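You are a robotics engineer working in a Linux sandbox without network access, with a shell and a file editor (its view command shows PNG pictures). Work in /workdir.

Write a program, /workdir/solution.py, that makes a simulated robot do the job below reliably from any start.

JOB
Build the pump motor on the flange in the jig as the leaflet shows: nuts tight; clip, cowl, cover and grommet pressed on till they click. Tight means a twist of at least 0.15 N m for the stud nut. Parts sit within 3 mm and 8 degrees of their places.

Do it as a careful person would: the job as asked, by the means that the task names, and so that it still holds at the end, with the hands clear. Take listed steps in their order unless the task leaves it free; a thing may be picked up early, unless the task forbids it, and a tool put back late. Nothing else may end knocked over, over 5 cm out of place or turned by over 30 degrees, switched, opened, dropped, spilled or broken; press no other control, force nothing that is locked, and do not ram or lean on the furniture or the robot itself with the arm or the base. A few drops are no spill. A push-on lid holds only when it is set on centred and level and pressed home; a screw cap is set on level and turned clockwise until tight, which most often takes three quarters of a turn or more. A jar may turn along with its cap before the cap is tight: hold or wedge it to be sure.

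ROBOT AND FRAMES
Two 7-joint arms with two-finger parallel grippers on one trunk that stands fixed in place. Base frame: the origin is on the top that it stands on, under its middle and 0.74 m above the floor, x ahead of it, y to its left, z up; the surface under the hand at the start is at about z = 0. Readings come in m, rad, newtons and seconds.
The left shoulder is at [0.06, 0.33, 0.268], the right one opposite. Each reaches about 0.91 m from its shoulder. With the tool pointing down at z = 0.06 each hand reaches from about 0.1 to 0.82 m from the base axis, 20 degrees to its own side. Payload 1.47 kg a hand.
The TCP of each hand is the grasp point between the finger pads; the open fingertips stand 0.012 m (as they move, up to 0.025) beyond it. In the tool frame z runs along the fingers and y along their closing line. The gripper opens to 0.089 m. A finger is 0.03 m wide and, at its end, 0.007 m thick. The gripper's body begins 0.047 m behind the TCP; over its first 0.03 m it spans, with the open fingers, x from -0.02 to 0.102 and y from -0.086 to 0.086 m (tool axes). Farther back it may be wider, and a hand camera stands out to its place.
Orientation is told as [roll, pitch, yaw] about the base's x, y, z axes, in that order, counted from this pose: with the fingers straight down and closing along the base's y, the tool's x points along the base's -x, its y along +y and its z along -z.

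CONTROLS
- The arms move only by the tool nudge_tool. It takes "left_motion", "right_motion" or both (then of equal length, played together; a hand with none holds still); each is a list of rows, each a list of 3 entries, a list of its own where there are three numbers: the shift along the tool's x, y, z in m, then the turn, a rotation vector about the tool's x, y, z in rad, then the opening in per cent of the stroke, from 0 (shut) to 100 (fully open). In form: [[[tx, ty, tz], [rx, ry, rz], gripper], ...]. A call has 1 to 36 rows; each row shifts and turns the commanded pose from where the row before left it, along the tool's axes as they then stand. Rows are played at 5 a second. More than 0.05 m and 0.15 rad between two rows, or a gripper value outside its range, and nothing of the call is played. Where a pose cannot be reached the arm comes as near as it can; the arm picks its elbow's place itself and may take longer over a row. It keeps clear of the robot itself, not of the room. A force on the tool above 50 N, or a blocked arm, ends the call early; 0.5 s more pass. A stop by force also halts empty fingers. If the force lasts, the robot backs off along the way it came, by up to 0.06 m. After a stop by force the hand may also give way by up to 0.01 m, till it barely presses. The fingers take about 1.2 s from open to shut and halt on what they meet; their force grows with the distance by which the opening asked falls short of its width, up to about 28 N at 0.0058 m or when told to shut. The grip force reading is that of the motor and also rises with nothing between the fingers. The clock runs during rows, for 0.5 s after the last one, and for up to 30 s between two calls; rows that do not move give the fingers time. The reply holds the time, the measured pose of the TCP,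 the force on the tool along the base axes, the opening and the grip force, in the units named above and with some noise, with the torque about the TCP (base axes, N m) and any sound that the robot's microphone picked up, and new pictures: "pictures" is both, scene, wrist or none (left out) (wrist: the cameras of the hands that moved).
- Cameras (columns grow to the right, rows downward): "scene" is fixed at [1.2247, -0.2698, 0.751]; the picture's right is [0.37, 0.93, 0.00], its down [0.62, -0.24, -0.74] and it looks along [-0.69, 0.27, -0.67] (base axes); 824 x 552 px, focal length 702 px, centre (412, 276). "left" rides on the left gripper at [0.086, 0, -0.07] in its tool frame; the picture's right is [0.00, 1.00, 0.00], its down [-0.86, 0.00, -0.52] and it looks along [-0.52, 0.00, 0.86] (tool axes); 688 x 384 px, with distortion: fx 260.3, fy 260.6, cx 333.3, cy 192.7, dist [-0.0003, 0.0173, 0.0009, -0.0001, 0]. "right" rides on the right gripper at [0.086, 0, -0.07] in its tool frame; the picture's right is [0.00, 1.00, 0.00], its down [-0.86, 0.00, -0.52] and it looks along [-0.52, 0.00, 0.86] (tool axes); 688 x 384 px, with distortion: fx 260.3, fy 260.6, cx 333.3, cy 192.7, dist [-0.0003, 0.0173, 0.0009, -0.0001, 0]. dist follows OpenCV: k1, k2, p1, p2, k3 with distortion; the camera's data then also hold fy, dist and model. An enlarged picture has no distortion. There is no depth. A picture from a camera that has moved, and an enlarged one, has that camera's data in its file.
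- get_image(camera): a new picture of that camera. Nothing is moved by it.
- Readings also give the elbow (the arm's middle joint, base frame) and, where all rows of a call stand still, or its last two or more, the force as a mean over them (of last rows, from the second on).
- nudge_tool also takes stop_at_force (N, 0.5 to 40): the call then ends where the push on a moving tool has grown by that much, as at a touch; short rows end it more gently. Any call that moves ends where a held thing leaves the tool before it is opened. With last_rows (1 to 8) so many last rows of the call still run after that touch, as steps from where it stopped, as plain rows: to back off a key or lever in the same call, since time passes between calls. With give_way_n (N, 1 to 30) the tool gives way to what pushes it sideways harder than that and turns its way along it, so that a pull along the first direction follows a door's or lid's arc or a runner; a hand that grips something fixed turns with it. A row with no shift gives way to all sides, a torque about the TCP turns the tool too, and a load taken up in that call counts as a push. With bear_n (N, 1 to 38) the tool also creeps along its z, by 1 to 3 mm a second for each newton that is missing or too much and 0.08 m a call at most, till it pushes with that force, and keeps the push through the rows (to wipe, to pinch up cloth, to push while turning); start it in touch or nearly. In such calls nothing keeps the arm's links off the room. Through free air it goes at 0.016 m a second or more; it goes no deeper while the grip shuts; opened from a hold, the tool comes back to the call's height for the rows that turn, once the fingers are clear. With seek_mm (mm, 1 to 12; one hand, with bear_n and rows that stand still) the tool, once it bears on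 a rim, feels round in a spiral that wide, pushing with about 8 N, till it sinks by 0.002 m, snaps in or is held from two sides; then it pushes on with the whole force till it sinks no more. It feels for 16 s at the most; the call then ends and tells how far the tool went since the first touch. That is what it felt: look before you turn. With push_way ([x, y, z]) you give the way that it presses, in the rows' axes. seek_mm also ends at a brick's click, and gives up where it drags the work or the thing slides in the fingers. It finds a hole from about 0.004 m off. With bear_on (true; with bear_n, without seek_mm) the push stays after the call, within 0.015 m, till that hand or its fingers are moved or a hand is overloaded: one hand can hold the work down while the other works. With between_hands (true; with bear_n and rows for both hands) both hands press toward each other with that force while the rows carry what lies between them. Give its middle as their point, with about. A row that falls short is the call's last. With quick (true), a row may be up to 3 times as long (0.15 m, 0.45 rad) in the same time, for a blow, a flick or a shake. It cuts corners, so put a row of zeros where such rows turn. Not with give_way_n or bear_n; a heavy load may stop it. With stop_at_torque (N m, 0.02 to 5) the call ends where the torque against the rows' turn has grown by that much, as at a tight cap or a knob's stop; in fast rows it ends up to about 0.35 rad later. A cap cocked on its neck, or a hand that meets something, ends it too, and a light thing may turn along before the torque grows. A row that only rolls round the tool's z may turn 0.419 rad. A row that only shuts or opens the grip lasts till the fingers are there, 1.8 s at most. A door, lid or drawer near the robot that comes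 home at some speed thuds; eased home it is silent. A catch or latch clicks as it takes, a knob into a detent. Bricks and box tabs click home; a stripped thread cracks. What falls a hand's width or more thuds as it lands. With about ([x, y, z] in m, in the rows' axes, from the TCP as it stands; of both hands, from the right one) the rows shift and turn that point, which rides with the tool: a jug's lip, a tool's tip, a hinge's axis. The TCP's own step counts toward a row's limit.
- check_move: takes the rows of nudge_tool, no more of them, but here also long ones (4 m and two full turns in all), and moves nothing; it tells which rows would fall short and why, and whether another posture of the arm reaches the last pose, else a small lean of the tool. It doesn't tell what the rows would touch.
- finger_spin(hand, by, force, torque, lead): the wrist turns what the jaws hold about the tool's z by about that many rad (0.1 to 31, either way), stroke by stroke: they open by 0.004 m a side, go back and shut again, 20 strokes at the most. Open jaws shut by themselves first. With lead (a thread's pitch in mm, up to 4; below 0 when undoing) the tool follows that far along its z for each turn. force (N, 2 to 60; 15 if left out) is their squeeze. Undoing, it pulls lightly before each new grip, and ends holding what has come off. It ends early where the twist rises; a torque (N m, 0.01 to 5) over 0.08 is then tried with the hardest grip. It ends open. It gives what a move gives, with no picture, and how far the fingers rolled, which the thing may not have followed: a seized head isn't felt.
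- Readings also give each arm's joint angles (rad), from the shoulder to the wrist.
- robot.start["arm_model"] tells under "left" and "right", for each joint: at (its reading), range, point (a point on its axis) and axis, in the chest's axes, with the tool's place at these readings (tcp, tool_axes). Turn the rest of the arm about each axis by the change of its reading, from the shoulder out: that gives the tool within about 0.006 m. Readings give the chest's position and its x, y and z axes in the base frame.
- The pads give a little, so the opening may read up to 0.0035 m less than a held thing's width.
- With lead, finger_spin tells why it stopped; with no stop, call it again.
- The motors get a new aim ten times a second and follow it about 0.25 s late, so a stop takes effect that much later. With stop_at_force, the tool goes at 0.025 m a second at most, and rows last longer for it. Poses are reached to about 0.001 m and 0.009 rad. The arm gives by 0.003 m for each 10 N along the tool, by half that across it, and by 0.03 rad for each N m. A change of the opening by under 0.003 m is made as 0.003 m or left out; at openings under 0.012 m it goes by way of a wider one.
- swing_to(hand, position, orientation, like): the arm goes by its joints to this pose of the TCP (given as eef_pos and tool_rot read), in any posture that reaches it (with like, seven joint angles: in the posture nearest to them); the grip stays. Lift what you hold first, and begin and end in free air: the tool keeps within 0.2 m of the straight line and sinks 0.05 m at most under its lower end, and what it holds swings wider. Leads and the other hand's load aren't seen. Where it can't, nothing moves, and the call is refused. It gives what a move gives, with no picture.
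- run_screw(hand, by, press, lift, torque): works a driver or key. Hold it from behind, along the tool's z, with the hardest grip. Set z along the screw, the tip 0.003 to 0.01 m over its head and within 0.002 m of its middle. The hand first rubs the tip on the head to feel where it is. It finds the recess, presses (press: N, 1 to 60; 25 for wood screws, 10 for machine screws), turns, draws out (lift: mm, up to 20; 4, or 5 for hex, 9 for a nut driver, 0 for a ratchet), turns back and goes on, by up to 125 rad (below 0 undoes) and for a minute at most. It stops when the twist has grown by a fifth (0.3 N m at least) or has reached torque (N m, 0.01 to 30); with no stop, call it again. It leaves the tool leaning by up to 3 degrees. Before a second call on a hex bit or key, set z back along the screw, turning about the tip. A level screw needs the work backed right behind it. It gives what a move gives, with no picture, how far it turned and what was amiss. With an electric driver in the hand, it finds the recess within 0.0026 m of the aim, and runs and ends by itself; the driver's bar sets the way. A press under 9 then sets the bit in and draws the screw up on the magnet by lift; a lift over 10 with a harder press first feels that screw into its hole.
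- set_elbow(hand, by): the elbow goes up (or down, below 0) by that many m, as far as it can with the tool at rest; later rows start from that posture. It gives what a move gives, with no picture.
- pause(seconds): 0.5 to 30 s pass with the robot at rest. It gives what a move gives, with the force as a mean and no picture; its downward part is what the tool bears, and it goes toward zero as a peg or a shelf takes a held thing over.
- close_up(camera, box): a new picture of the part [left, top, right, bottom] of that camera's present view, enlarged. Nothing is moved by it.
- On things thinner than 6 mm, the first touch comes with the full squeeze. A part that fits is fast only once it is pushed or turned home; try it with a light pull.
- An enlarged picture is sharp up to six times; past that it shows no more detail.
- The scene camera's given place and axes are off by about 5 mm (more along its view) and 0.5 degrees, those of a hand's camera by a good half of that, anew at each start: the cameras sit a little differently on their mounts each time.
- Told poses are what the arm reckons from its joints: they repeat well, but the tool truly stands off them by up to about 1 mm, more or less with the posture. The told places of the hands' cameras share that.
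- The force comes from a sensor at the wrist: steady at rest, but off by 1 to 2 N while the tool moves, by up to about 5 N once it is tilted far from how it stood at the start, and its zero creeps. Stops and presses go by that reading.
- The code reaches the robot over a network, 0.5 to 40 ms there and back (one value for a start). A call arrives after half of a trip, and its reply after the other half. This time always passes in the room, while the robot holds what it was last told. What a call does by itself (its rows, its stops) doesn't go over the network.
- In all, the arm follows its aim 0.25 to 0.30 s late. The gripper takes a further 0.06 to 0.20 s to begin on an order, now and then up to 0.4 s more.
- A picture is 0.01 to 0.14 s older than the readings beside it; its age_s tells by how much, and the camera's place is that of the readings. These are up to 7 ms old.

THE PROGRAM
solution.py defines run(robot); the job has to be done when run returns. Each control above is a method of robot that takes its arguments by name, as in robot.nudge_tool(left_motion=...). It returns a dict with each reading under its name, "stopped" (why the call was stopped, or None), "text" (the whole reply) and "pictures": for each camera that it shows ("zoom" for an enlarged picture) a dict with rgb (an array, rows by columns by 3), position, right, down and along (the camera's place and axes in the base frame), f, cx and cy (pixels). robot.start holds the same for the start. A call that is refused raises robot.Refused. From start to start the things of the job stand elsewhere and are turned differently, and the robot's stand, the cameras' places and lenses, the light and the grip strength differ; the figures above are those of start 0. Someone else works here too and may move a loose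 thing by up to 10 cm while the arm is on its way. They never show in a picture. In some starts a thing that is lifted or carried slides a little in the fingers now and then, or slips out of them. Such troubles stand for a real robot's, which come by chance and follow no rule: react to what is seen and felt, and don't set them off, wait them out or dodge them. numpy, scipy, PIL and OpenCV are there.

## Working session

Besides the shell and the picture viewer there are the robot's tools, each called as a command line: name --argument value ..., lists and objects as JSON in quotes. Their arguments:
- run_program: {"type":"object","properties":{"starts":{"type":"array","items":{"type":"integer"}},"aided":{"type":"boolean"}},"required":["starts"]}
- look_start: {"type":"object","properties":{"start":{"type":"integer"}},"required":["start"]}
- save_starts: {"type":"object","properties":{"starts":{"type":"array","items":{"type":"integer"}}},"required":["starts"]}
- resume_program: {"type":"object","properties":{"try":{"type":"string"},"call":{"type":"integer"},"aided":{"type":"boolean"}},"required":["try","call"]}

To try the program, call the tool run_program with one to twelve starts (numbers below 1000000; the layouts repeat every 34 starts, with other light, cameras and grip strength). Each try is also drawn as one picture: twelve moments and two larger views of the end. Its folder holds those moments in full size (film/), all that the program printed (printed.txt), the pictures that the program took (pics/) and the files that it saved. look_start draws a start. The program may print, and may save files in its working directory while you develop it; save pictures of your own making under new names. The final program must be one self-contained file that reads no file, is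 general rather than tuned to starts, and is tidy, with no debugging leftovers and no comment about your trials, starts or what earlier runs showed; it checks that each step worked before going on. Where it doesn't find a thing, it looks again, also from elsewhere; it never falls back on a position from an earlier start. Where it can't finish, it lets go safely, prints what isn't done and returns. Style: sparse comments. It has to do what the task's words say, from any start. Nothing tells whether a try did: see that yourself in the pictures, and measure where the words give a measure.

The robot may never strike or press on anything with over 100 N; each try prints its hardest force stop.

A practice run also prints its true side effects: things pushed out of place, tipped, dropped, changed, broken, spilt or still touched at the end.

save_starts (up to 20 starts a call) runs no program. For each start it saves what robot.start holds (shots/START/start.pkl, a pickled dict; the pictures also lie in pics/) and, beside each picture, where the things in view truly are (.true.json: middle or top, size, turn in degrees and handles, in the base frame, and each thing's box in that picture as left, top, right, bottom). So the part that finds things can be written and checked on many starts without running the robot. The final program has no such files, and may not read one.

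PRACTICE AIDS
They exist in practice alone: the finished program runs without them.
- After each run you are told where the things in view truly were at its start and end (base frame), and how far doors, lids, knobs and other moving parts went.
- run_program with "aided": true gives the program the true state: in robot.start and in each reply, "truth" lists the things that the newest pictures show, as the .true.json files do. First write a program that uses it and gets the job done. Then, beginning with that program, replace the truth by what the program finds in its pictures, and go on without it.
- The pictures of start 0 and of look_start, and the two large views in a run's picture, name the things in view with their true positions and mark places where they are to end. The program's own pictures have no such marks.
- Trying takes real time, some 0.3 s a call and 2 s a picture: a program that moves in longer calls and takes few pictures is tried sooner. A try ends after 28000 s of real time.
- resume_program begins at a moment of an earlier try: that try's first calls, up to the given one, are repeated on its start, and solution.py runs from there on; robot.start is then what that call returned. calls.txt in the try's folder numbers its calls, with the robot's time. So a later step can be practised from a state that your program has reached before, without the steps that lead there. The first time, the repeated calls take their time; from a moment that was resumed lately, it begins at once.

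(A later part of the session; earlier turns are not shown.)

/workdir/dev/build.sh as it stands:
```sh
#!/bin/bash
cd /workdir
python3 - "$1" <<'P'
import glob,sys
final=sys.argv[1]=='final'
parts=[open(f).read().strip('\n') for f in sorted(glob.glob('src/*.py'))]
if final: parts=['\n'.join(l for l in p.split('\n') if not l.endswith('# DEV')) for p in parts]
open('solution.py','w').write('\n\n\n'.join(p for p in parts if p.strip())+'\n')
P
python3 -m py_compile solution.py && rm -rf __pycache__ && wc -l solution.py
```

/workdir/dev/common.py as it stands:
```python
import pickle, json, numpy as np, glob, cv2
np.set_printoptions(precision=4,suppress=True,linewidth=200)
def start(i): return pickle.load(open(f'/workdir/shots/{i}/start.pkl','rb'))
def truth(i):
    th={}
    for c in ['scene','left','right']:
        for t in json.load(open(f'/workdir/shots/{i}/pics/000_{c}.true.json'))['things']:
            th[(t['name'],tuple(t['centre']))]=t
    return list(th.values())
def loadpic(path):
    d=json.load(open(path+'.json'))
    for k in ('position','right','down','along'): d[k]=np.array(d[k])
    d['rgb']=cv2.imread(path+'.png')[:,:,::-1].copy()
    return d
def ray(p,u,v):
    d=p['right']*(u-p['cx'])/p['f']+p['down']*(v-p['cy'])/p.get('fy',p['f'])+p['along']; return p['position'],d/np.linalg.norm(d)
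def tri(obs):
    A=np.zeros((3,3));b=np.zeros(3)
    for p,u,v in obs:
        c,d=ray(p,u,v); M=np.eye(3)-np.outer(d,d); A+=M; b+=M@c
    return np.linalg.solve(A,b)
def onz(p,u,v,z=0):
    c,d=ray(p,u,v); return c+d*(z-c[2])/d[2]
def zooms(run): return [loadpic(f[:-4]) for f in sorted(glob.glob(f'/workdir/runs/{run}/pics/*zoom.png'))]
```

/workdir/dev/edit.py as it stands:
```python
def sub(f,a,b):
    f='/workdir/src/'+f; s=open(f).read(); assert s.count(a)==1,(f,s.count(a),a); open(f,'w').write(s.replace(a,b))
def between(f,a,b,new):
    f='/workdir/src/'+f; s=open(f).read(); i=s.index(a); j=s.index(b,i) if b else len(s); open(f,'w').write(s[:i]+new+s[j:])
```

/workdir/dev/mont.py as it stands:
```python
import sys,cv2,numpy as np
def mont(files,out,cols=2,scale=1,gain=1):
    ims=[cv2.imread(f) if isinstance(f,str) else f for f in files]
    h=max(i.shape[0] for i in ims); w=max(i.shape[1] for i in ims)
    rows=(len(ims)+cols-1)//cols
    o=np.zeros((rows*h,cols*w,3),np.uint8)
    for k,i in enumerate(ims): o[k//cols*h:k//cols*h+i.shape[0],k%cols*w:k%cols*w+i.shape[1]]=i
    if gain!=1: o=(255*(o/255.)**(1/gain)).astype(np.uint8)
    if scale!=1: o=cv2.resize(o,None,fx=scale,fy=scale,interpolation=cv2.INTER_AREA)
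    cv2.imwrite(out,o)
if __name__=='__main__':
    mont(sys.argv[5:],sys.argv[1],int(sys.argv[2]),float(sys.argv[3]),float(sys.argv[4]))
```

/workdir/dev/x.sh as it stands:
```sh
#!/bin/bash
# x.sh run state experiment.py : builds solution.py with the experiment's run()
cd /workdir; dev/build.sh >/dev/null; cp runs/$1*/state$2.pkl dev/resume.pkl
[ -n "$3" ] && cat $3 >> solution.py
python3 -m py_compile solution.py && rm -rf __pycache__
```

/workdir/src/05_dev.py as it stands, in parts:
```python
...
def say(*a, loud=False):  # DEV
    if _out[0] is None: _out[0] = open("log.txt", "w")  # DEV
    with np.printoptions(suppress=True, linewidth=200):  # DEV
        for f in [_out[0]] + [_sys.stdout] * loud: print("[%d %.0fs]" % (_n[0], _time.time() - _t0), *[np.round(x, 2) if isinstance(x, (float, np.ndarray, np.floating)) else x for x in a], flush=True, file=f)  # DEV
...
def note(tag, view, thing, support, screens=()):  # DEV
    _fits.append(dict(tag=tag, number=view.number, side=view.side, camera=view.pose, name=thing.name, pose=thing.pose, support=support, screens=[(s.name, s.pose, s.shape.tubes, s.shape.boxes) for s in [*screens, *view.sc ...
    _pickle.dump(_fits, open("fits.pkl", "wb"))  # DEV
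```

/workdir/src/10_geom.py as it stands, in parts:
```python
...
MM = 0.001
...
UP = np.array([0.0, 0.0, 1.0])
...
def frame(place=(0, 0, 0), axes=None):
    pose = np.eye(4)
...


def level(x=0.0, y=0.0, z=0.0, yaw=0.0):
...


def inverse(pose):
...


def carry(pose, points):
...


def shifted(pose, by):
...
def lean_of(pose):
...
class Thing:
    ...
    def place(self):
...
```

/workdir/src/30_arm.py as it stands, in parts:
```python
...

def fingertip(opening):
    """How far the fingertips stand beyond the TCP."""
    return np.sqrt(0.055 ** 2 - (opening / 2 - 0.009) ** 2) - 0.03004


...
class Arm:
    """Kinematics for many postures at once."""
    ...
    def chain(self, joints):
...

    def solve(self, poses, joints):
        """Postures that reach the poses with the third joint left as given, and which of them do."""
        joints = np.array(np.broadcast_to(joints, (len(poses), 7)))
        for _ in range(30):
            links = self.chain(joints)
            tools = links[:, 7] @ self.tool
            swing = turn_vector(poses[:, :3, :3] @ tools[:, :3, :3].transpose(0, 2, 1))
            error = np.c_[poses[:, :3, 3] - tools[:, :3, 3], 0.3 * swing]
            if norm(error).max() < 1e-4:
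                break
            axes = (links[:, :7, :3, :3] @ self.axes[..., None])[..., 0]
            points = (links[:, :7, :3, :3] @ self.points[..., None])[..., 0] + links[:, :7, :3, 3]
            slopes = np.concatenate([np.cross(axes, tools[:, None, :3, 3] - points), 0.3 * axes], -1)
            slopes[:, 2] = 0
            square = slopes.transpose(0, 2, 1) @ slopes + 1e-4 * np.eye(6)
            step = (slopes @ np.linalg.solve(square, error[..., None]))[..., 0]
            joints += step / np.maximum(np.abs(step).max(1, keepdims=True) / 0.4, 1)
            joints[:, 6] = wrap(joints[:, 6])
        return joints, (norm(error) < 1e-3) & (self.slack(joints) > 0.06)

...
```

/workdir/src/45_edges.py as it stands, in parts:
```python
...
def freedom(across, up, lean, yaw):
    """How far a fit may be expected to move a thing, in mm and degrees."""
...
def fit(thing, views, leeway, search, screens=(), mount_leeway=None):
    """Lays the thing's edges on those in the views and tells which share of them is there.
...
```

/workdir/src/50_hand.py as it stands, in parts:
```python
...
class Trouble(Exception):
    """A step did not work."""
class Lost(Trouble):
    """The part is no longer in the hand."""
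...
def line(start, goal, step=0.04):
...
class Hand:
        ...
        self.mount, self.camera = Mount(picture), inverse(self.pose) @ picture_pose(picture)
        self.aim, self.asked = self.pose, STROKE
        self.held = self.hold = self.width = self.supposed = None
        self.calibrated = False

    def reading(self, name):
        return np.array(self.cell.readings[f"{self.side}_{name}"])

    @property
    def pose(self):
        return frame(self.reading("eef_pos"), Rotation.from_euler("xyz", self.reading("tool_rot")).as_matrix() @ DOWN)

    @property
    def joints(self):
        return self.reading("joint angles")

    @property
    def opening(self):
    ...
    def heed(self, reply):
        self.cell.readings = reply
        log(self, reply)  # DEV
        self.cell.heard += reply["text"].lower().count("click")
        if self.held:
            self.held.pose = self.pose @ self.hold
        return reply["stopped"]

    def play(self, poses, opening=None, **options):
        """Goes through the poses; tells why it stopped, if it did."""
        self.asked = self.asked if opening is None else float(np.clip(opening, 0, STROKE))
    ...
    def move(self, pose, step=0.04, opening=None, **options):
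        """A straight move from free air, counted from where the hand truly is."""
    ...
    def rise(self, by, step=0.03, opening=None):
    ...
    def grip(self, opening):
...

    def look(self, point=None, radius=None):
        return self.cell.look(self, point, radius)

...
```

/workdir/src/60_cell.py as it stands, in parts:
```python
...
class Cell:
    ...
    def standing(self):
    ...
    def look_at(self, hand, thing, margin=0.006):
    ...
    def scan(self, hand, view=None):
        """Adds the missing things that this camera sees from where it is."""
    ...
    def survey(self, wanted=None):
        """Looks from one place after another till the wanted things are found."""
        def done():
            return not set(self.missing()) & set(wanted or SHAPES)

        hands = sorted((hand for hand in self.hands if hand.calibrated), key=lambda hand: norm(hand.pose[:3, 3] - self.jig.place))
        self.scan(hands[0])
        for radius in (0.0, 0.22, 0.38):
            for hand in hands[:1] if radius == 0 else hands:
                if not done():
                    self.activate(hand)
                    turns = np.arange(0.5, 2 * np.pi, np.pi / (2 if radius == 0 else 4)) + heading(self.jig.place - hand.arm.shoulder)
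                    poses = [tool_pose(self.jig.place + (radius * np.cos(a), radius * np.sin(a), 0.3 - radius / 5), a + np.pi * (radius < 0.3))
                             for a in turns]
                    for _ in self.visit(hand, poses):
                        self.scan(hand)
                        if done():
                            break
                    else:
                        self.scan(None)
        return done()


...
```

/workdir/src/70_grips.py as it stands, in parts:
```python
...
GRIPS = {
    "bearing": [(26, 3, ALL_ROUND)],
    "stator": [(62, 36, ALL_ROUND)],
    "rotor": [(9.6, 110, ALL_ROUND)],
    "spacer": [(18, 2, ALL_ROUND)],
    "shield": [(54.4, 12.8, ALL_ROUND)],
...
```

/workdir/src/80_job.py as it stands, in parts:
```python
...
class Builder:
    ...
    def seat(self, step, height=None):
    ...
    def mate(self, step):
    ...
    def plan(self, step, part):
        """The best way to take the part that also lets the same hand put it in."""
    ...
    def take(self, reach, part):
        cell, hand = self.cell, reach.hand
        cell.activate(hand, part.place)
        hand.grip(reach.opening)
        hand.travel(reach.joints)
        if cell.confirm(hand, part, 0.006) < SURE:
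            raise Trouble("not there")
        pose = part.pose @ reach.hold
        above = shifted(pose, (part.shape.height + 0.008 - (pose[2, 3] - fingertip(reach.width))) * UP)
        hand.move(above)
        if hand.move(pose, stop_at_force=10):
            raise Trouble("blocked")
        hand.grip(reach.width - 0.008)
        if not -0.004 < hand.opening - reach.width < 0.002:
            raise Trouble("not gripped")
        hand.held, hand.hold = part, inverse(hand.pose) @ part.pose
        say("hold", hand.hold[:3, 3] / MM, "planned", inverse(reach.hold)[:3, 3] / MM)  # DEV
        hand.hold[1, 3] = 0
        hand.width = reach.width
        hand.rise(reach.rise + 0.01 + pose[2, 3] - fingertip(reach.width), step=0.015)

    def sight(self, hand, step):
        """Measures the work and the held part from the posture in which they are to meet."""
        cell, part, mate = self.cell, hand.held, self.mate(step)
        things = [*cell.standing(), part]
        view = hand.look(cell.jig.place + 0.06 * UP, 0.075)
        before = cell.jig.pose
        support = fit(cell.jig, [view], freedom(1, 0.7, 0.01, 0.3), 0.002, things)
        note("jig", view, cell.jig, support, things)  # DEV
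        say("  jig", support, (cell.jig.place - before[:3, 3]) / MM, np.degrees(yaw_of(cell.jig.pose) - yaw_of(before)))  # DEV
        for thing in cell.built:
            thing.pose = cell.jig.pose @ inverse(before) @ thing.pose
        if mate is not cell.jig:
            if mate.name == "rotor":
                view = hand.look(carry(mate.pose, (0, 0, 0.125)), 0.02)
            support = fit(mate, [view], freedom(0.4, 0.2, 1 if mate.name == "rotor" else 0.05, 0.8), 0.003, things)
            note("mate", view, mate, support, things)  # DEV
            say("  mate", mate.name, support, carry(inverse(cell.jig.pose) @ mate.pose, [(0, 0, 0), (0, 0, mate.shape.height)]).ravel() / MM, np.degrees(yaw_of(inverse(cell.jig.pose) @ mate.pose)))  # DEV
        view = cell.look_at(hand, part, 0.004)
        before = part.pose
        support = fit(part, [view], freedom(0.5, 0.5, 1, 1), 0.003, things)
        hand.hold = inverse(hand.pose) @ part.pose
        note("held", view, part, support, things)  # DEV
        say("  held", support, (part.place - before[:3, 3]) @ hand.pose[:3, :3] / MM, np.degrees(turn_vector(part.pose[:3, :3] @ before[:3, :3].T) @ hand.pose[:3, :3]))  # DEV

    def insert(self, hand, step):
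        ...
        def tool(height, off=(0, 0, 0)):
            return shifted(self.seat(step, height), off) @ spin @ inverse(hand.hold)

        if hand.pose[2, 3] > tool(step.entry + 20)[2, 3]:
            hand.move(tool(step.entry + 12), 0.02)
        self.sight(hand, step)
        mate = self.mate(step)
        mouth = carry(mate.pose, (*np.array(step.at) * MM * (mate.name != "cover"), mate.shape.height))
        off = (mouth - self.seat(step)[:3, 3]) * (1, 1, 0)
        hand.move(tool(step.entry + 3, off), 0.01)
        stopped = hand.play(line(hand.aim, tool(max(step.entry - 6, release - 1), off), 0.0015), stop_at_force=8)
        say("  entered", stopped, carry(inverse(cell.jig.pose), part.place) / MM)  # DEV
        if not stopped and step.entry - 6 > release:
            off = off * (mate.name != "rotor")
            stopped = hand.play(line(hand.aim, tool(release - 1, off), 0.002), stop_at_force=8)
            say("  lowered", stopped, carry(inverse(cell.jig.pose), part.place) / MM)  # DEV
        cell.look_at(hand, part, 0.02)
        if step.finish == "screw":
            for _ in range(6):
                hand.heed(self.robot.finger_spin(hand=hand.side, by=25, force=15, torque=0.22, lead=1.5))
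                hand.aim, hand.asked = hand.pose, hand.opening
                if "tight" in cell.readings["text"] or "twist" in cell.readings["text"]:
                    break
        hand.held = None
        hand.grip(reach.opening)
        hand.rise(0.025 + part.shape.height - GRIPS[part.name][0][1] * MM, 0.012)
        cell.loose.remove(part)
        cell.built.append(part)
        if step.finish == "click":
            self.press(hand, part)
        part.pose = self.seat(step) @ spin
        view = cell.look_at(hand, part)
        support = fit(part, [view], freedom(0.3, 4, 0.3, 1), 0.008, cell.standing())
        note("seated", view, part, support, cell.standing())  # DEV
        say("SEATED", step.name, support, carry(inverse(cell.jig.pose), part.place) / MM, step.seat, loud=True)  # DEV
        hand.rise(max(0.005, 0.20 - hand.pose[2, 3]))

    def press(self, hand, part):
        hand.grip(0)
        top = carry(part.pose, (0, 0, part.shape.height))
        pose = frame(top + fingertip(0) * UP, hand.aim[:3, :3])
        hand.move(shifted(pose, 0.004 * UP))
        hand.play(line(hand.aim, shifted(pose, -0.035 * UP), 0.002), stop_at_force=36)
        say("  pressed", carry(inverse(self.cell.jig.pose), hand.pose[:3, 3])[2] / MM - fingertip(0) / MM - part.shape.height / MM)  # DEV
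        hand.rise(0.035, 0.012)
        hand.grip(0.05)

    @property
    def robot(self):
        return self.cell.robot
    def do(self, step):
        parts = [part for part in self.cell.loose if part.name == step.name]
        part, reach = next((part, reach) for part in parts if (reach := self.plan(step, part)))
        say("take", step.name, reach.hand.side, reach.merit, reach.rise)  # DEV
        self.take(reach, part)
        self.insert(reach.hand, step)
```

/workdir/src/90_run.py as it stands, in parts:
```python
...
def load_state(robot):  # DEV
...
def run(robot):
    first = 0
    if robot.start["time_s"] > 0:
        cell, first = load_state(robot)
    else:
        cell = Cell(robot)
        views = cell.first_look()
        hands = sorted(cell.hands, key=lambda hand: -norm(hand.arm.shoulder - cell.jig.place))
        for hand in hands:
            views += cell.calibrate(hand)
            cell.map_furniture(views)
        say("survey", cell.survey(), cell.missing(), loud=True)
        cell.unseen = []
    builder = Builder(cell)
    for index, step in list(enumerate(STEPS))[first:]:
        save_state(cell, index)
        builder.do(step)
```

resume_program --try "009_start4" --call 116

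```text
start 4: the program ran to its end; ended at 123 s after 12 calls; force stops 0; side effects: mo rotor is still touched; picture: runs/011_start4/film.png
truly, at the start (base frame, m): motor bearing middle [0.271, -0.199, 0.004], turned -172.0 degrees; motor stator middle [0.219, -0.003, 0.03], turned -16.0 degrees; motor rotor middle [0.241, 0.141, 0.066], turned -146.0 degrees; motor bearing middle [0.131, 0.092, 0.004], turned 66.0 degrees; bearing spacer middle [0.162, 0.138, 0.004], turned -8.0 degrees; rear shield middle [0.466, -0.231, 0.01], turned 135.0 degrees; dust seal middle [0.475, -0.041, 0.004], turned 44.0 degrees; motor fan middle [0.536, -0.101, 0.006], turned 68.0 degrees; motor capacitor middle [0.292, -0.137, 0.019], turned -6.0 degrees; connector block middle [0.341, 0.173, 0.018], turned 87.0 degrees; stud nut middle [0.409, 0.008, 0.007], turned -32.0 degrees; stud nut middle [0.511, 0.022, 0.007], turned -118.0 degrees; stud nut middle [0.362, 0.019, 0.007], turned -130.0 degrees; fan clip middle [0.353, -0.29, 0.006], turned -121.0 degrees; motor cowl middle [0.418, -0.379, 0.023], turned 73.0 degrees; box cover middle [0.614, -0.366, 0.013], turned -56.0 degrees
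truly, at the end (base frame, m): motor stator middle [0.376, -0.12, 0.072], turned -45.0 degrees; motor rotor middle [0.241, 0.142, 0.216], turned -146.0 degrees; motor bearing middle [0.131, 0.092, 0.004], turned 66.0 degrees; bearing spacer middle [0.162, 0.138, 0.004], turned -8.0 degrees; rear shield middle [0.466, -0.231, 0.01], turned 135.0 degrees; dust seal middle [0.475, -0.041, 0.004], turned 44.0 degrees; motor fan middle [0.536, -0.101, 0.006], turned 68.0 degrees; motor capacitor middle [0.247, -0.116, 0.019], turned 0.0 degrees; connector block middle [0.341, 0.173, 0.018], turned 87.0 degrees; stud nut middle [0.409, 0.008, 0.007], turned -32.0 degrees; stud nut middle [0.511, 0.022, 0.007], turned -118.0 degrees; stud nut middle [0.362, 0.019, 0.007], turned -130.0 degrees; fan clip middle [0.353, -0.29, 0.006], turned -121.0 degrees; motor cowl middle [0.418, -0.379, 0.023], turned 73.0 degrees; box cover middle [0.614, -0.366, 0.013], turned -56.0 degrees; cable grommet middle [0.26, -0.285, 0.008], turned -42.0 degrees
['time_s: 109.0', 'left_eef_pos: [0.242, 0.1405, 0.1344]', 'left_tool_rot: [0.0, 0.005, -1.834]', 'left_ft_force: [-0.1, 0.5, 0.1]', 'left_mean force: [-0.05, 0.65, 0.16]', 'left_wrist_torque: [-0.06, -0.03, 0.01]', 'left_opening: 0.0096', 'left_finger_force: 27.9', 'left_joint angles: [0.806, -0.62, 0.002, 2.871, -0.003, 0.892, 2.119]', 'left_elbow: [-0.0282, 0.4219, 0.537]', "left joints allow a turn about the tool's z of: [6.109, -1.92]"]
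[111 2s]      l t 110.6 p [242.2 140.8 146.4] err [0.2 0.3 0. ] F [ 0.1  0.5 -3.6] w 9.6/28N q [0.   2.12]
[113 4s]      l t 112.5 p [242.4 141.1 247.2] err [0.4 0.6 0.8] F [ 0.   0.5 -3.4] w 9.6/28N q [0.   2.11]
[115 6s]      l t 114.5 p [241.5 140.8 146.2] err [-0.5  0.3 -0.2] F [ 0.   0.3 -3. ] w 9.6/28N q [0.01 2.12]
[116 8s]      l t 116.9 p [241.6 140.2 134.4] err [-0.4 -0.3  3. ] F [ 0.   0.4 -2.2] w 9.6/28N q [0.01 2.11] stopped in row 8 (left hand): the force on the tool changed by as much as was asked; the commanded pose now lies on the row's line, as far along as the tool got
[117 9s]      l t 118.0 p [241.7 140.2 134.4] err [0.1 0.  0. ] F [0.  0.5 0. ] w 21.2/0N q [0.01 2.11]
[118 9s]      l t 118.8 p [241.3 140.4 144.8] err [-0.3  0.2  0.4] F [-0.1  0.3 -0.1] w 21.2/0N q [0.01 2.11]
[119 10s]      l t 119.5 p [242.2 140.9 134.7] err [0.2 0.3 0.3] F [0.1 0.2 0. ] w 21.2/0N q [0.01 2.11]
[120 11s]      l t 120.9 p [242.2 140.9 134.5] err [0.2 0.3 0.1] F [ 0.   0.6 -0.1] w 9.6/28N q [0.01 2.11]
[121 13s]      l t 123.4 p [242.1 142.2 284.3] err [ 0.1  1.6 -0.1] F [ 0.   0.3 -3.4] w 9.6/28N q [0.01 2.11]
```

```bash
cd /workdir && cat > /tmp/e.py <<'E'
def run(robot):
    cell, first = load_state(robot)
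    h = cell.hands[0]; h.aim = h.pose; h.asked = 0.0307
    c = np.array([0.3894,-0.1059,0])
    h.grip(0.0)
    R = h.aim[:3,:3]
    h.move(frame(c + (0.053+0.004+fingertip(0))*UP, R))
    for i in range(14):
        h.rise(-0.001)
        say("tip", (h.pose[2,3]-fingertip(0))/MM)
        if h.reading("ft_force")[2] > 30: break
    h.rise(0.03)
    h.grip(0.04)
    cell.look(h, c+0.048*UP, 0.02)
    print(open("log.txt").read())
E
dev/x.sh 009 00 /tmp/e.py
```

```text
(no output)
```

resume_program --try "009_start4" --call 88

```text
start 4: the program ran to its end; ended at 86 s after 19 calls; force stops 0; side effects: none; picture: runs/012_start4/film.png
truly, at the start (base frame, m): motor bearing middle [0.271, -0.199, 0.004], turned -172.0 degrees; motor stator middle [0.219, -0.003, 0.03], turned -16.0 degrees; motor rotor middle [0.241, 0.141, 0.066], turned -146.0 degrees; motor bearing middle [0.131, 0.092, 0.004], turned 66.0 degrees; bearing spacer middle [0.162, 0.138, 0.004], turned -8.0 degrees; rear shield middle [0.466, -0.231, 0.01], turned 135.0 degrees; dust seal middle [0.475, -0.041, 0.004], turned 44.0 degrees; motor fan middle [0.536, -0.101, 0.006], turned 68.0 degrees; motor capacitor middle [0.292, -0.137, 0.019], turned -6.0 degrees; connector block middle [0.341, 0.173, 0.018], turned 87.0 degrees; stud nut middle [0.409, 0.008, 0.007], turned -32.0 degrees; stud nut middle [0.511, 0.022, 0.007], turned -118.0 degrees; stud nut middle [0.362, 0.019, 0.007], turned -130.0 degrees; fan clip middle [0.353, -0.29, 0.006], turned -121.0 degrees; motor cowl middle [0.418, -0.379, 0.023], turned 73.0 degrees; box cover middle [0.614, -0.366, 0.013], turned -56.0 degrees
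truly, at the end (base frame, m): motor bearing middle [0.389, -0.107, 0.047], turned -142.0 degrees; motor stator middle [0.219, -0.003, 0.03], turned -16.0 degrees; motor rotor middle [0.241, 0.141, 0.066], turned -146.0 degrees; motor bearing middle [0.131, 0.092, 0.004], turned 66.0 degrees; bearing spacer middle [0.162, 0.138, 0.004], turned -8.0 degrees; rear shield middle [0.466, -0.231, 0.01], turned 135.0 degrees; dust seal middle [0.475, -0.041, 0.004], turned 44.0 degrees; motor fan middle [0.536, -0.101, 0.006], turned 68.0 degrees; motor capacitor middle [0.247, -0.116, 0.019], turned 0.0 degrees; connector block middle [0.341, 0.173, 0.018], turned 87.0 degrees; stud nut middle [0.409, 0.008, 0.007], turned -32.0 degrees; stud nut middle [0.511, 0.022, 0.007], turned -118.0 degrees; stud nut middle [0.362, 0.019, 0.007], turned -130.0 degrees; fan clip middle [0.353, -0.29, 0.006], turned -121.0 degrees; motor cowl middle [0.418, -0.379, 0.023], turned 73.0 degrees; box cover middle [0.614, -0.366, 0.013], turned -56.0 degrees
[70 44s]      l t 73.1 p [ 389.7 -105.5  101.7] err [0.1 0.  0.1] F [ 0.3  0.5 -0.2] w 0.0/22N q [0.02 0.94]
[71 44s]      l t 73.8 p [ 389.5 -106.1   81.4] err [ 0.1  -0.2   0.18] F [0.1 0.2 0.3] w 0.0/23N q [0.02 0.94]
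[72 45s]      l t 74.6 p [ 389.2 -105.9   79.9] err [-0.2   0.   -0.32] F [0.2 0.4 0.2] w 0.0/23N q [0.02 0.94]
[72 45s] tip 55.68
[73 45s]      l t 75.3 p [ 389.3 -106.    78.9] err [-0.1  -0.1  -0.32] F [0.1 0.3 0. ] w 0.0/22N q [0.02 0.94]
[73 45s] tip 54.68
[74 46s]      l t 76.0 p [ 389.3 -106.    78.1] err [-0.1  -0.1  -0.12] F [0.3 0.  0.7] w 0.0/23N q [0.02 0.94]
[74 46s] tip 53.88
[75 47s]      l t 76.8 p [ 389.3 -106.1   78.1] err [-0.1  -0.2   0.88] F [-0.1  1.   2.2] w 0.0/22N q [0.02 0.94]
[75 47s] tip 53.88
[76 47s]      l t 77.5 p [ 389.3 -106.1   78. ] err [-0.1  -0.2   1.78] F [-0.8  1.9  4.5] w 0.0/22N q [0.02 0.94]
[76 47s] tip 53.78
[77 48s]      l t 78.3 p [ 389.4 -106.2   77.7] err [ 0.   -0.3   2.48] F [-1.1  2.1  6. ] w 0.0/22N q [0.02 0.94]
[77 48s] tip 53.48
[78 49s]      l t 79.0 p [ 389.5 -106.3   77.7] err [ 0.1  -0.4   3.48] F [-2.   3.4  8.2] w 0.0/23N q [0.02 0.94]
[78 49s] tip 53.48
[79 50s]      l t 79.8 p [ 389.9 -106.9   77.5] err [ 0.5  -1.    4.28] F [-2.1  3.7  9.4] w 0.0/22N q [0.02 0.94]
[79 50s] tip 53.28
[80 51s]      l t 80.5 p [ 389.9 -106.9   77.5] err [ 0.5  -1.    5.28] F [-2.3  3.7  9.6] w 0.0/22N q [0.02 0.94]
[80 51s] tip 53.28
[81 52s]      l t 81.3 p [ 390.  -107.3   77.1] err [ 0.6  -1.4   5.88] F [-2.7  4.2 11.1] w 0.0/22N q [0.02 0.94]
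[81 52s] tip 52.88
[82 53s]      l t 82.0 p [ 390.  -107.2   77. ] err [ 0.6  -1.3   6.78] F [-2.7  3.4 12.4] w 0.0/22N q [0.02 0.94]
[82 53s] tip 52.78
[83 54s]      l t 82.8 p [ 389.9 -107.2   75.9] err [ 0.5  -1.3   6.68] F [-2.5  3.  12.4] w 0.0/22N q [0.02 0.94]
[83 54s] tip 51.68
[84 54s]      l t 83.5 p [ 390.  -107.2   75.9] err [ 0.6  -1.3   7.68] F [-3.1  4.4 14.2] w 0.0/22N q [0.02 0.94]
[84 54s] tip 51.68
[85 55s]      l t 84.2 p [ 390.  -107.2   75.9] err [ 0.6  -1.3   8.68] F [-3.7  5.1 16.1] w 0.0/22N q [0.02 0.94]
[85 55s] tip 51.68
[86 56s]      l t 85.1 p [ 389.7 -106.6   96.6] err [ 0.3  -0.7  -0.62] F [0.2 0.4 0.3] w 0.0/23N q [0.03 0.94]
[87 57s]      l t 86.5 p [ 389.7 -106.5   96.6] err [ 0.3  -0.6  -0.62] F [0.1 0.4 0.1] w 40.0/0N q [0.03 0.94]
```

```bash
cd /workdir && cat > /tmp/e.py <<'E'
def run(robot):
    cell, first = load_state(robot)
    h = cell.hands[0]; h.aim = h.pose; h.asked = 0.0307
    c = np.array([0.3894,-0.1059,0])
    h.grip(0.0)
    R = h.aim[:3,:3]
    h.move(frame(c + (0.053+0.003+fingertip(0))*UP, R))
    for f in (5, 10, 15, 20, 25, 30, 37):
        h.play([h.aim]*6, bear_n=f)
        say("tip", f, (h.pose[2,3]-fingertip(0))/MM)
    print(cell.readings["text"])
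    h.aim = h.pose
    h.rise(0.03)
    h.grip(0.04)
    b = Thing("bearing", level(*(c+0.043*UP)))
    v = cell.look(h, c+0.048*UP, 0.02)
    say(fit(b, [v], freedom(0.3, 4, 1, 1), 0.004), b.place/MM, np.degrees(lean_of(b.pose)))
    print(open("log.txt").read())
E
dev/x.sh 009 00 /tmp/e.py
```

```text
(no output)
```

resume_program --try "009_start4" --call 88

```text
start 4: the program ran to its end; ended at 88 s after 12 calls; force stops 0; side effects: none; picture: runs/013_start4/film.png
truly, at the start (base frame, m): motor bearing middle [0.271, -0.199, 0.004], turned -172.0 degrees; motor stator middle [0.219, -0.003, 0.03], turned -16.0 degrees; motor rotor middle [0.241, 0.141, 0.066], turned -146.0 degrees; motor bearing middle [0.131, 0.092, 0.004], turned 66.0 degrees; bearing spacer middle [0.162, 0.138, 0.004], turned -8.0 degrees; rear shield middle [0.466, -0.231, 0.01], turned 135.0 degrees; dust seal middle [0.475, -0.041, 0.004], turned 44.0 degrees; motor fan middle [0.536, -0.101, 0.006], turned 68.0 degrees; motor capacitor middle [0.292, -0.137, 0.019], turned -6.0 degrees; connector block middle [0.341, 0.173, 0.018], turned 87.0 degrees; stud nut middle [0.409, 0.008, 0.007], turned -32.0 degrees; stud nut middle [0.511, 0.022, 0.007], turned -118.0 degrees; stud nut middle [0.362, 0.019, 0.007], turned -130.0 degrees; fan clip middle [0.353, -0.29, 0.006], turned -121.0 degrees; motor cowl middle [0.418, -0.379, 0.023], turned 73.0 degrees; box cover middle [0.614, -0.366, 0.013], turned -56.0 degrees
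truly, at the end (base frame, m): motor bearing middle [0.389, -0.107, 0.046], turned -142.0 degrees; motor stator middle [0.219, -0.003, 0.03], turned -16.0 degrees; motor rotor middle [0.241, 0.141, 0.066], turned -146.0 degrees; motor bearing middle [0.131, 0.092, 0.004], turned 66.0 degrees; bearing spacer middle [0.162, 0.138, 0.004], turned -8.0 degrees; rear shield middle [0.466, -0.231, 0.01], turned 135.0 degrees; dust seal middle [0.475, -0.041, 0.004], turned 44.0 degrees; motor fan middle [0.536, -0.101, 0.006], turned 68.0 degrees; motor capacitor middle [0.247, -0.116, 0.019], turned 0.0 degrees; connector block middle [0.341, 0.173, 0.018], turned 87.0 degrees; stud nut middle [0.409, 0.008, 0.007], turned -32.0 degrees; stud nut middle [0.511, 0.022, 0.007], turned -118.0 degrees; stud nut middle [0.362, 0.019, 0.007], turned -130.0 degrees; fan clip middle [0.353, -0.29, 0.006], turned -121.0 degrees; motor cowl middle [0.418, -0.379, 0.023], turned 73.0 degrees; box cover middle [0.614, -0.366, 0.013], turned -56.0 degrees
time_s: 86.0
left_eef_pos: [0.3902, -0.1075, 0.0746]
left_tool_rot: [0.002, 0.004, 3.139]
left_ft_force: [-11.1, 15.4, 36.6]
left_mean force: [-11.1, 15.44, 36.33]
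left_wrist_torque: [0.32, 0.46, 0.0]
left_opening: 0.0
left_finger_force: 21.6
left_joint angles: [0.899, 0.45, 0.028, 1.908, -0.019, 0.78, 0.935]
left_elbow: [0.168, 0.192, 0.5089]
right_eef_pos: [0.2825, -0.5591, 0.3704]
right_tool_rot: [0.003, 0.003, -2.369]
right_ft_force: [-0.2, 0.2, -0.2]
right_mean force: [-0.15, 0.28, -0.18]
right_wrist_torque: [-0.02, -0.03, 0.0]
right_opening: 0.0887
right_finger_force: 0.1
right_joint angles: [-0.806, -0.525, 0.003, 2.121, 0.005, 1.543, -1.578]
right_elbow: [-0.0099, -0.2571, 0.5482]
left joints allow a turn about the tool's z of: [4.538, -2.793]
chest position: [-0.0001, 0.0001, 0.2679]
chest axes: [[1.0, 0.0, 0.0005], [0.0, 1.0, -0.0001], [-0.0005, 0.0001, 1.0]]
[70 1s]      l t 73.1 p [ 389.7 -105.5  101.7] err [0.1 0.  0.1] F [ 0.3  0.5 -0.2] w 0.0/22N q [0.02 0.94]
[71 2s]      l t 73.8 p [ 389.5 -106.2   80. ] err [ 0.1  -0.3  -0.22] F [0.2 0.2 0.2] w 0.0/23N q [0.02 0.94]
[72 4s]      l t 75.6 p [ 389.9 -106.7   77.9] err [ 0.5  -0.8  -2.32] F [-1.4  2.7  6. ] w 0.0/22N q [0.02 0.94]
[72 4s] tip 5 53.68
[73 6s]      l t 77.3 p [ 389.9 -106.7   77.8] err [ 0.5  -0.8  -2.42] F [-2.3  2.8 10.1] w 0.0/22N q [0.02 0.94]
[73 6s] tip 10 53.58
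[74 8s]      l t 79.0 p [ 390.  -107.2   75.7] err [ 0.6  -1.3  -4.52] F [-4.3  5.5 16.2] w 0.0/22N q [0.02 0.94]
[74 8s] tip 15 51.48
[75 10s]      l t 80.8 p [ 390.1 -107.5   74.7] err [ 0.7  -1.6  -5.52] F [-5.1  7.2 19.6] w 0.0/22N q [0.03 0.94]
[75 10s] tip 20 50.48
[76 13s]      l t 82.5 p [ 390.1 -107.5   74.7] err [ 0.7  -1.6  -5.52] F [-7.1 10.  25. ] w 0.0/22N q [0.03 0.94]
[76 13s] tip 25 50.48
[77 16s]      l t 84.3 p [ 390.2 -107.5   74.7] err [ 0.8  -1.6  -5.52] F [-8.4 11.9 29. ] w 0.0/22N q [0.03 0.94]
[77 16s] tip 30 50.48
[78 20s]      l t 86.0 p [ 390.2 -107.5   74.6] err [ 0.8  -1.6  -5.62] F [-11.1  15.4  36.6] w 0.0/22N q [0.03 0.94]
[78 20s] tip 37 50.38
[79 21s]      l t 86.8 p [ 389.9 -106.1   84.2] err [ -0.3   1.4 -20.4] F [ 0.1  0.2 -0.2] w 0.0/23N q [0.03 0.94]
[80 22s]      l t 88.1 p [ 390.  -106.1   84.2] err [ -0.2   1.4 -20.4] F [-0.1  0.3 -0.1] w 40.0/0N q [0.03 0.94]
[81 22s] 0.9 [ 389.76 -106.46   41.81] 0.53
```

```bash
cd /workdir && cat dev/lib.py && cat > /tmp/c.py <<'E'
import sys; sys.path.insert(0,'/workdir/dev')
from lib import *
import pickle
st=pickle.load(open('/workdir/shots/4/start.pkl','rb'))
arm=Arm(st,'left')
q=np.array([0.899, 0.45, 0.028, 1.908, -0.019, 0.78, 0.935])
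links=arm.chain(q)[0]; tool=links[7]@arm.tool
axes=(links[:7,:3,:3]@arm.axes[...,None])[...,0]; pts=(links[:7,:3,:3]@arm.points[...,None])[...,0]+links[:7,:3,3]
tip=tool[:3,3]+0.024*tool[:3,2]
J=np.cross(axes,tip-pts).T
np.set_printoptions(precision=3,suppress=True)
print(J)
for k in ([1500,1500,1000,1000,1000,800,800],[1000]*7,[800,800,600,600,400,400,400],[1000,1000,800,800,300,300,300],[600]*7):
    C=J@np.diag(1/np.array(k,float))@J.T
    F=np.linalg.solve(C,[0,0,0.0204]); print(k,F,np.diag(C)*1e3, C[:,2]*1e3)
E
python3 /tmp/c.py
```

```text
import sys,glob,time; sys.path.insert(0,'/workdir/dev')
from common import *
from mont import mont
for _f in sorted(glob.glob('/workdir/src/[0-8]*.py')): exec(compile(open(_f).read(),_f,'exec'))
[[-0.438 -0.135 -0.468 -0.28  -0.11  -0.16   0.   ]
 [-0.331  0.17  -0.357  0.363 -0.081  0.218  0.   ]
 [-0.    -0.548  0.006 -0.374 -0.    -0.077 -0.   ]]
[1500, 1500, 1000, 1000, 1000, 800, 800] [-86.883 115.317 173.652] [0.481 0.417 0.348] [ 0.167 -0.221  0.348]
[1000, 1000, 1000, 1000, 1000, 1000, 1000] [-75.68  100.247 133.302] [0.545 0.451 0.446] [ 0.188 -0.248  0.446]
[800, 800, 600, 600, 400, 400, 400] [-45.16   59.877  91.229] [0.852 0.739 0.624] [ 0.293 -0.388  0.624]
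[1000, 1000, 800, 800, 300, 300, 300] [-44.3    58.615 100.962] [0.707 0.642 0.495] [ 0.243 -0.322  0.495]
[600, 600, 600, 600, 600, 600, 600] [-45.408  60.148  79.981] [0.908 0.752 0.744] [ 0.314 -0.413  0.744]
```

```bash
cd /workdir && python3 - <<'E'
import sys; sys.path.insert(0,'dev')
from edit import sub, between
sub('30_arm.py','''    def solve(self, poses, joints):''','''    def slopes(self, links):
        """How the tool shifts and turns with each joint."""
        axes = (links[:, :7, :3, :3] @ self.axes[..., None])[..., 0]
        points = (links[:, :7, :3, :3] @ self.points[..., None])[..., 0] + links[:, :7, :3, 3]
        return np.concatenate([np.cross(axes, (links[:, 7] @ self.tool)[:, None, :3, 3] - points), axes], -1)

    def give(self, joints):
        """How far the tool gives to a force, in m to the newton."""
        shifts = self.slopes(self.chain(joints))[0, :, :3]
        return shifts.T @ (shifts / STIFFNESS[:, None]) + np.diag([0.15, 0.15, 0.3]) * MM

    def solve(self, poses, joints):''')
between('30_arm.py','''            axes = (links[:, :7, :3, :3] @ self.axes[..., None])[..., 0]
            points''','            slopes[:, 2] = 0','''            slopes = self.slopes(links) * (1, 1, 1, 0.3, 0.3, 0.3)
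''')
sub('30_arm.py','def fingertip(','''STIFFNESS = np.array([1500, 1500, 1000, 1000, 1000, 800, 800])


def fingertip(''')
sub('50_hand.py','''        if self.held:
            self.held.pose = self.pose @ self.hold
        return''','''        if self.held:
            if self.opening < self.width - 0.004 or "left the tool" in (reply["stopped"] or ""):
                part, self.held, self.aim = self.held, None, self.pose
                raise Lost(f"the {part.name} slipped out of the {self.side} hand")
            self.held.pose = self.pose @ self.hold
        return''')
sub('50_hand.py','''    def look(self, point=None''','''    def touch(self, pose, force, step=0.002):
        """Moves towards the pose till it meets something; tells whether it did."""
        return bool(self.play(line(self.aim, pose, step), stop_at_force=force))

    def press(self, force, floor):
        """Pushes straight down ever harder, till it bears the force or has sunk to the floor."""
        give, rest = self.arm.give(self.joints), self.rest
        for _ in range(16):
            push = self.reading("ft_force") - rest
            if push[2] > force - 1.5 or self.pose[2, 3] < floor:
                break
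            way = give @ (push - min(max(push[2], 0) + 7, force) * UP)
            way[2] = max(way[2], floor - self.pose[2, 3] - 0.004)
            self.play([shifted(self.aim, way)])
        lowest = self.pose[2, 3]
        self.play(line(self.aim, frame(self.pose[:3, 3], self.aim[:3, :3]), 0.008))
        return lowest

    def look(self, point=None''')
between('80_job.py','''        hand.width = reach.width
''','    def sight(','''        hand.width = hand.opening
        view = cell.look_at(hand, part, 0.004)  # DEV
        note("gripped", view, part, 1, cell.standing())  # DEV
        hand.rise(0.012, 0.003)
        hand.rise(reach.rise + pose[2, 3] - fingertip(reach.width), 0.015)

''')
between('80_job.py','''        hand.move(tool(step.entry + 3, off), 0.01)''','    @property\n    def robot','''        hand.move(tool(step.entry + 3, off), 0.01)
        hand.rest = hand.reading("ft_force")
        stopped = hand.touch(tool(max(step.entry - 6, release), off), 6, 0.0015)
        say("  entered", stopped, carry(inverse(cell.jig.pose), part.place) / MM)  # DEV
        if not stopped and step.entry - 6 > release:
            off = off * (mate.name != "rotor")
            stopped = hand.touch(tool(release, off), 6)
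            say("  lowered", stopped, carry(inverse(cell.jig.pose), part.place) / MM)  # DEV
        cell.look_at(hand, part, 0.02)
        if step.finish == "screw":
            hand.held = None
            for _ in range(3):
                hand.heed(self.robot.finger_spin(hand=hand.side, by=25, force=15, torque=0.22, lead=1.5))
                hand.aim, hand.asked = hand.pose, hand.opening
                if "tight" in cell.readings["text"] or "twist" in cell.readings["text"]:
                    break
        elif stopped:
            hand.press(20, tool(release)[2, 3] + 0.0005)
            say("  pushed", carry(inverse(cell.jig.pose), part.place) / MM)  # DEV
        hand.held = None
        hand.grip(reach.opening)
        hand.rise(0.008 + part.shape.height - GRIPS[part.name][0][1] * MM, 0.012)
        cell.loose.remove(part)
        cell.built.append(part)
        if step.finish != "screw":
            self.press(hand, step, part)
        hand.rise(0.025, 0.012)
        hand.grip(max(reach.opening, 0.04))
        part.pose = self.seat(step) @ spin
        view = cell.look_at(hand, part)
        support = fit(part, [view], freedom(0.3, 4, 0.3, 1), 0.008, cell.standing())
        note("seated", view, part, support, cell.standing())  # DEV
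        say("SEATED", step.name, support, carry(inverse(cell.jig.pose), part.place) / MM, step.seat, loud=True)  # DEV
        hand.rise(max(0.005, 0.20 - hand.pose[2, 3]))

    def press(self, hand, step, part):
        opening = 0.054 if step.name == "stator" else 0.0125 if step.on == "rotor" and step.name != "clip" else 0
        hand.grip(opening)
        tip = fingertip(opening) + part.shape.height
        pose = frame(part.place + tip * UP, hand.aim[:3, :3])
        hand.move(shifted(pose, 0.003 * UP))
        hand.rest = hand.reading("ft_force")
        hand.touch(shifted(pose, -0.02 * UP), 4)
        first = hand.pose[2, 3]
        low = hand.press(40 if step.finish else 25, pose[2, 3] - 0.025)
        say("  pressed", step.name, (np.array([first, low]) - tip - self.cell.jig.place[2]) / MM, self.cell.heard, loud=True)  # DEV

''')
between('80_job.py','        parts = [part for part in self.cell.loose if part.name == step.name]',None,'''        for attempt in range(3):
            parts = [part for part in self.cell.loose if part.name == step.name]
            part, reach = next((part, reach) for part in parts if (reach := self.plan(step, part)))
            say("take", step.name, reach.hand.side, reach.merit, reach.rise)  # DEV
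            try:
                self.take(reach, part)
                self.insert(reach.hand, step)
                return
            except Trouble as trouble:
                say("TROUBLE", trouble, loud=True)  # DEV
                if reach.hand.held:
                    raise
                reach.hand.grip(0.05)
                reach.hand.rise(max(0.01, 0.22 - reach.hand.pose[2, 3]))
                self.cell.loose.remove(part)
                self.cell.survey([step.name])
        raise Trouble("gave up")
''')
sub('60_cell.py','''        self.scan(hands[0])
''','''        self.scan(self.active)
''')
sub('90_run.py','''    if robot.start["time_s"] > 0:''','''    if robot.start["time_s"] > 0:''')
E
dev/x.sh 009 00; grep -n "STATE" runs/009_start4/log.txt
```

```text
82:[69 56s] STATE 0 call 69
107:[90 76s] STATE 1 call 90
132:[110 105s] STATE 2 call 110
159:[131 125s] STATE 3 call 131
188:[155 149s] STATE 4 call 155
```

resume_program --try "009_start4" --call 69

```text
start 4: the program crashed; ended at 162 s after 105 calls; force stops 0; side effects: none; picture: runs/014_start4/film.png
truly, at the start (base frame, m): motor bearing middle [0.271, -0.199, 0.004], turned -172.0 degrees; motor stator middle [0.219, -0.003, 0.03], turned -16.0 degrees; motor rotor middle [0.241, 0.141, 0.066], turned -146.0 degrees; motor bearing middle [0.131, 0.092, 0.004], turned 66.0 degrees; bearing spacer middle [0.162, 0.138, 0.004], turned -8.0 degrees; rear shield middle [0.466, -0.231, 0.01], turned 135.0 degrees; dust seal middle [0.475, -0.041, 0.004], turned 44.0 degrees; motor fan middle [0.536, -0.101, 0.006], turned 68.0 degrees; motor capacitor middle [0.292, -0.137, 0.019], turned -6.0 degrees; connector block middle [0.341, 0.173, 0.018], turned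 87.0 degrees; stud nut middle [0.409, 0.008, 0.007], turned -32.0 degrees; stud nut middle [0.511, 0.022, 0.007], turned -118.0 degrees; stud nut middle [0.362, 0.019, 0.007], turned -130.0 degrees; fan clip middle [0.353, -0.29, 0.006], turned -121.0 degrees; motor cowl middle [0.418, -0.379, 0.023], turned 73.0 degrees; box cover middle [0.614, -0.366, 0.013], turned -56.0 degrees
truly, at the end (base frame, m): motor bearing middle [0.389, -0.106, 0.046], turned 128.0 degrees; motor stator middle [0.387, -0.111, 0.094], turned -64.0 degrees; motor rotor middle [0.205, -0.019, 0.017], turned -162.0 degrees; motor bearing middle [0.131, 0.092, 0.004], turned 66.0 degrees; bearing spacer middle [0.162, 0.138, 0.004], turned -8.0 degrees; rear shield middle [0.466, -0.231, 0.01], turned 135.0 degrees; dust seal middle [0.475, -0.041, 0.004], turned 44.0 degrees; motor fan middle [0.536, -0.101, 0.006], turned 68.0 degrees; motor capacitor middle [0.247, -0.116, 0.019], turned 0.0 degrees; connector block middle [0.341, 0.173, 0.018], turned 87.0 degrees; stud nut middle [0.409, 0.008, 0.007], turned -32.0 degrees; stud nut middle [0.511, 0.022, 0.007], turned -118.0 degrees; stud nut middle [0.362, 0.019, 0.007], turned -130.0 degrees; fan clip middle [0.353, -0.29, 0.006], turned -121.0 degrees; motor cowl middle [0.418, -0.379, 0.023], turned 73.0 degrees; box cover middle [0.614, -0.366, 0.013], turned -56.0 degrees
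[99 53s]   pressed bearing [45.33 42.23] 0
[102 55s] SEATED bearing 0.96 [ 0.14 -0.16 42.09] 42
[138 90s]   pressed stator [65.41 56.81] 0
[141 92s] SEATED stator 0.21 [-0.14  0.14 52.82] 42
[170 118s]   pressed rotor [80.41 70.01] 0
[173 120s] SEATED rotor 0.26 [ 0.21 -0.33 19.75] 13
Traceback (most recent call last):
  File "solution.py", line 1663, in run
    builder.do(step)
    ~~~~~~~~~~^^^^^^
  File "solution.py", line 1622, in do
    part, reach = next((part, reach) for part in parts if (reach := self.plan(step, part)))
                  ~~~~^^^^^^^^^^^^^^^^^^^^^^^^^^^^^^^^^^^^^^^^^^^^^^^^^^^^^^^^^^^^^^^^^^^^^
StopIteration
```

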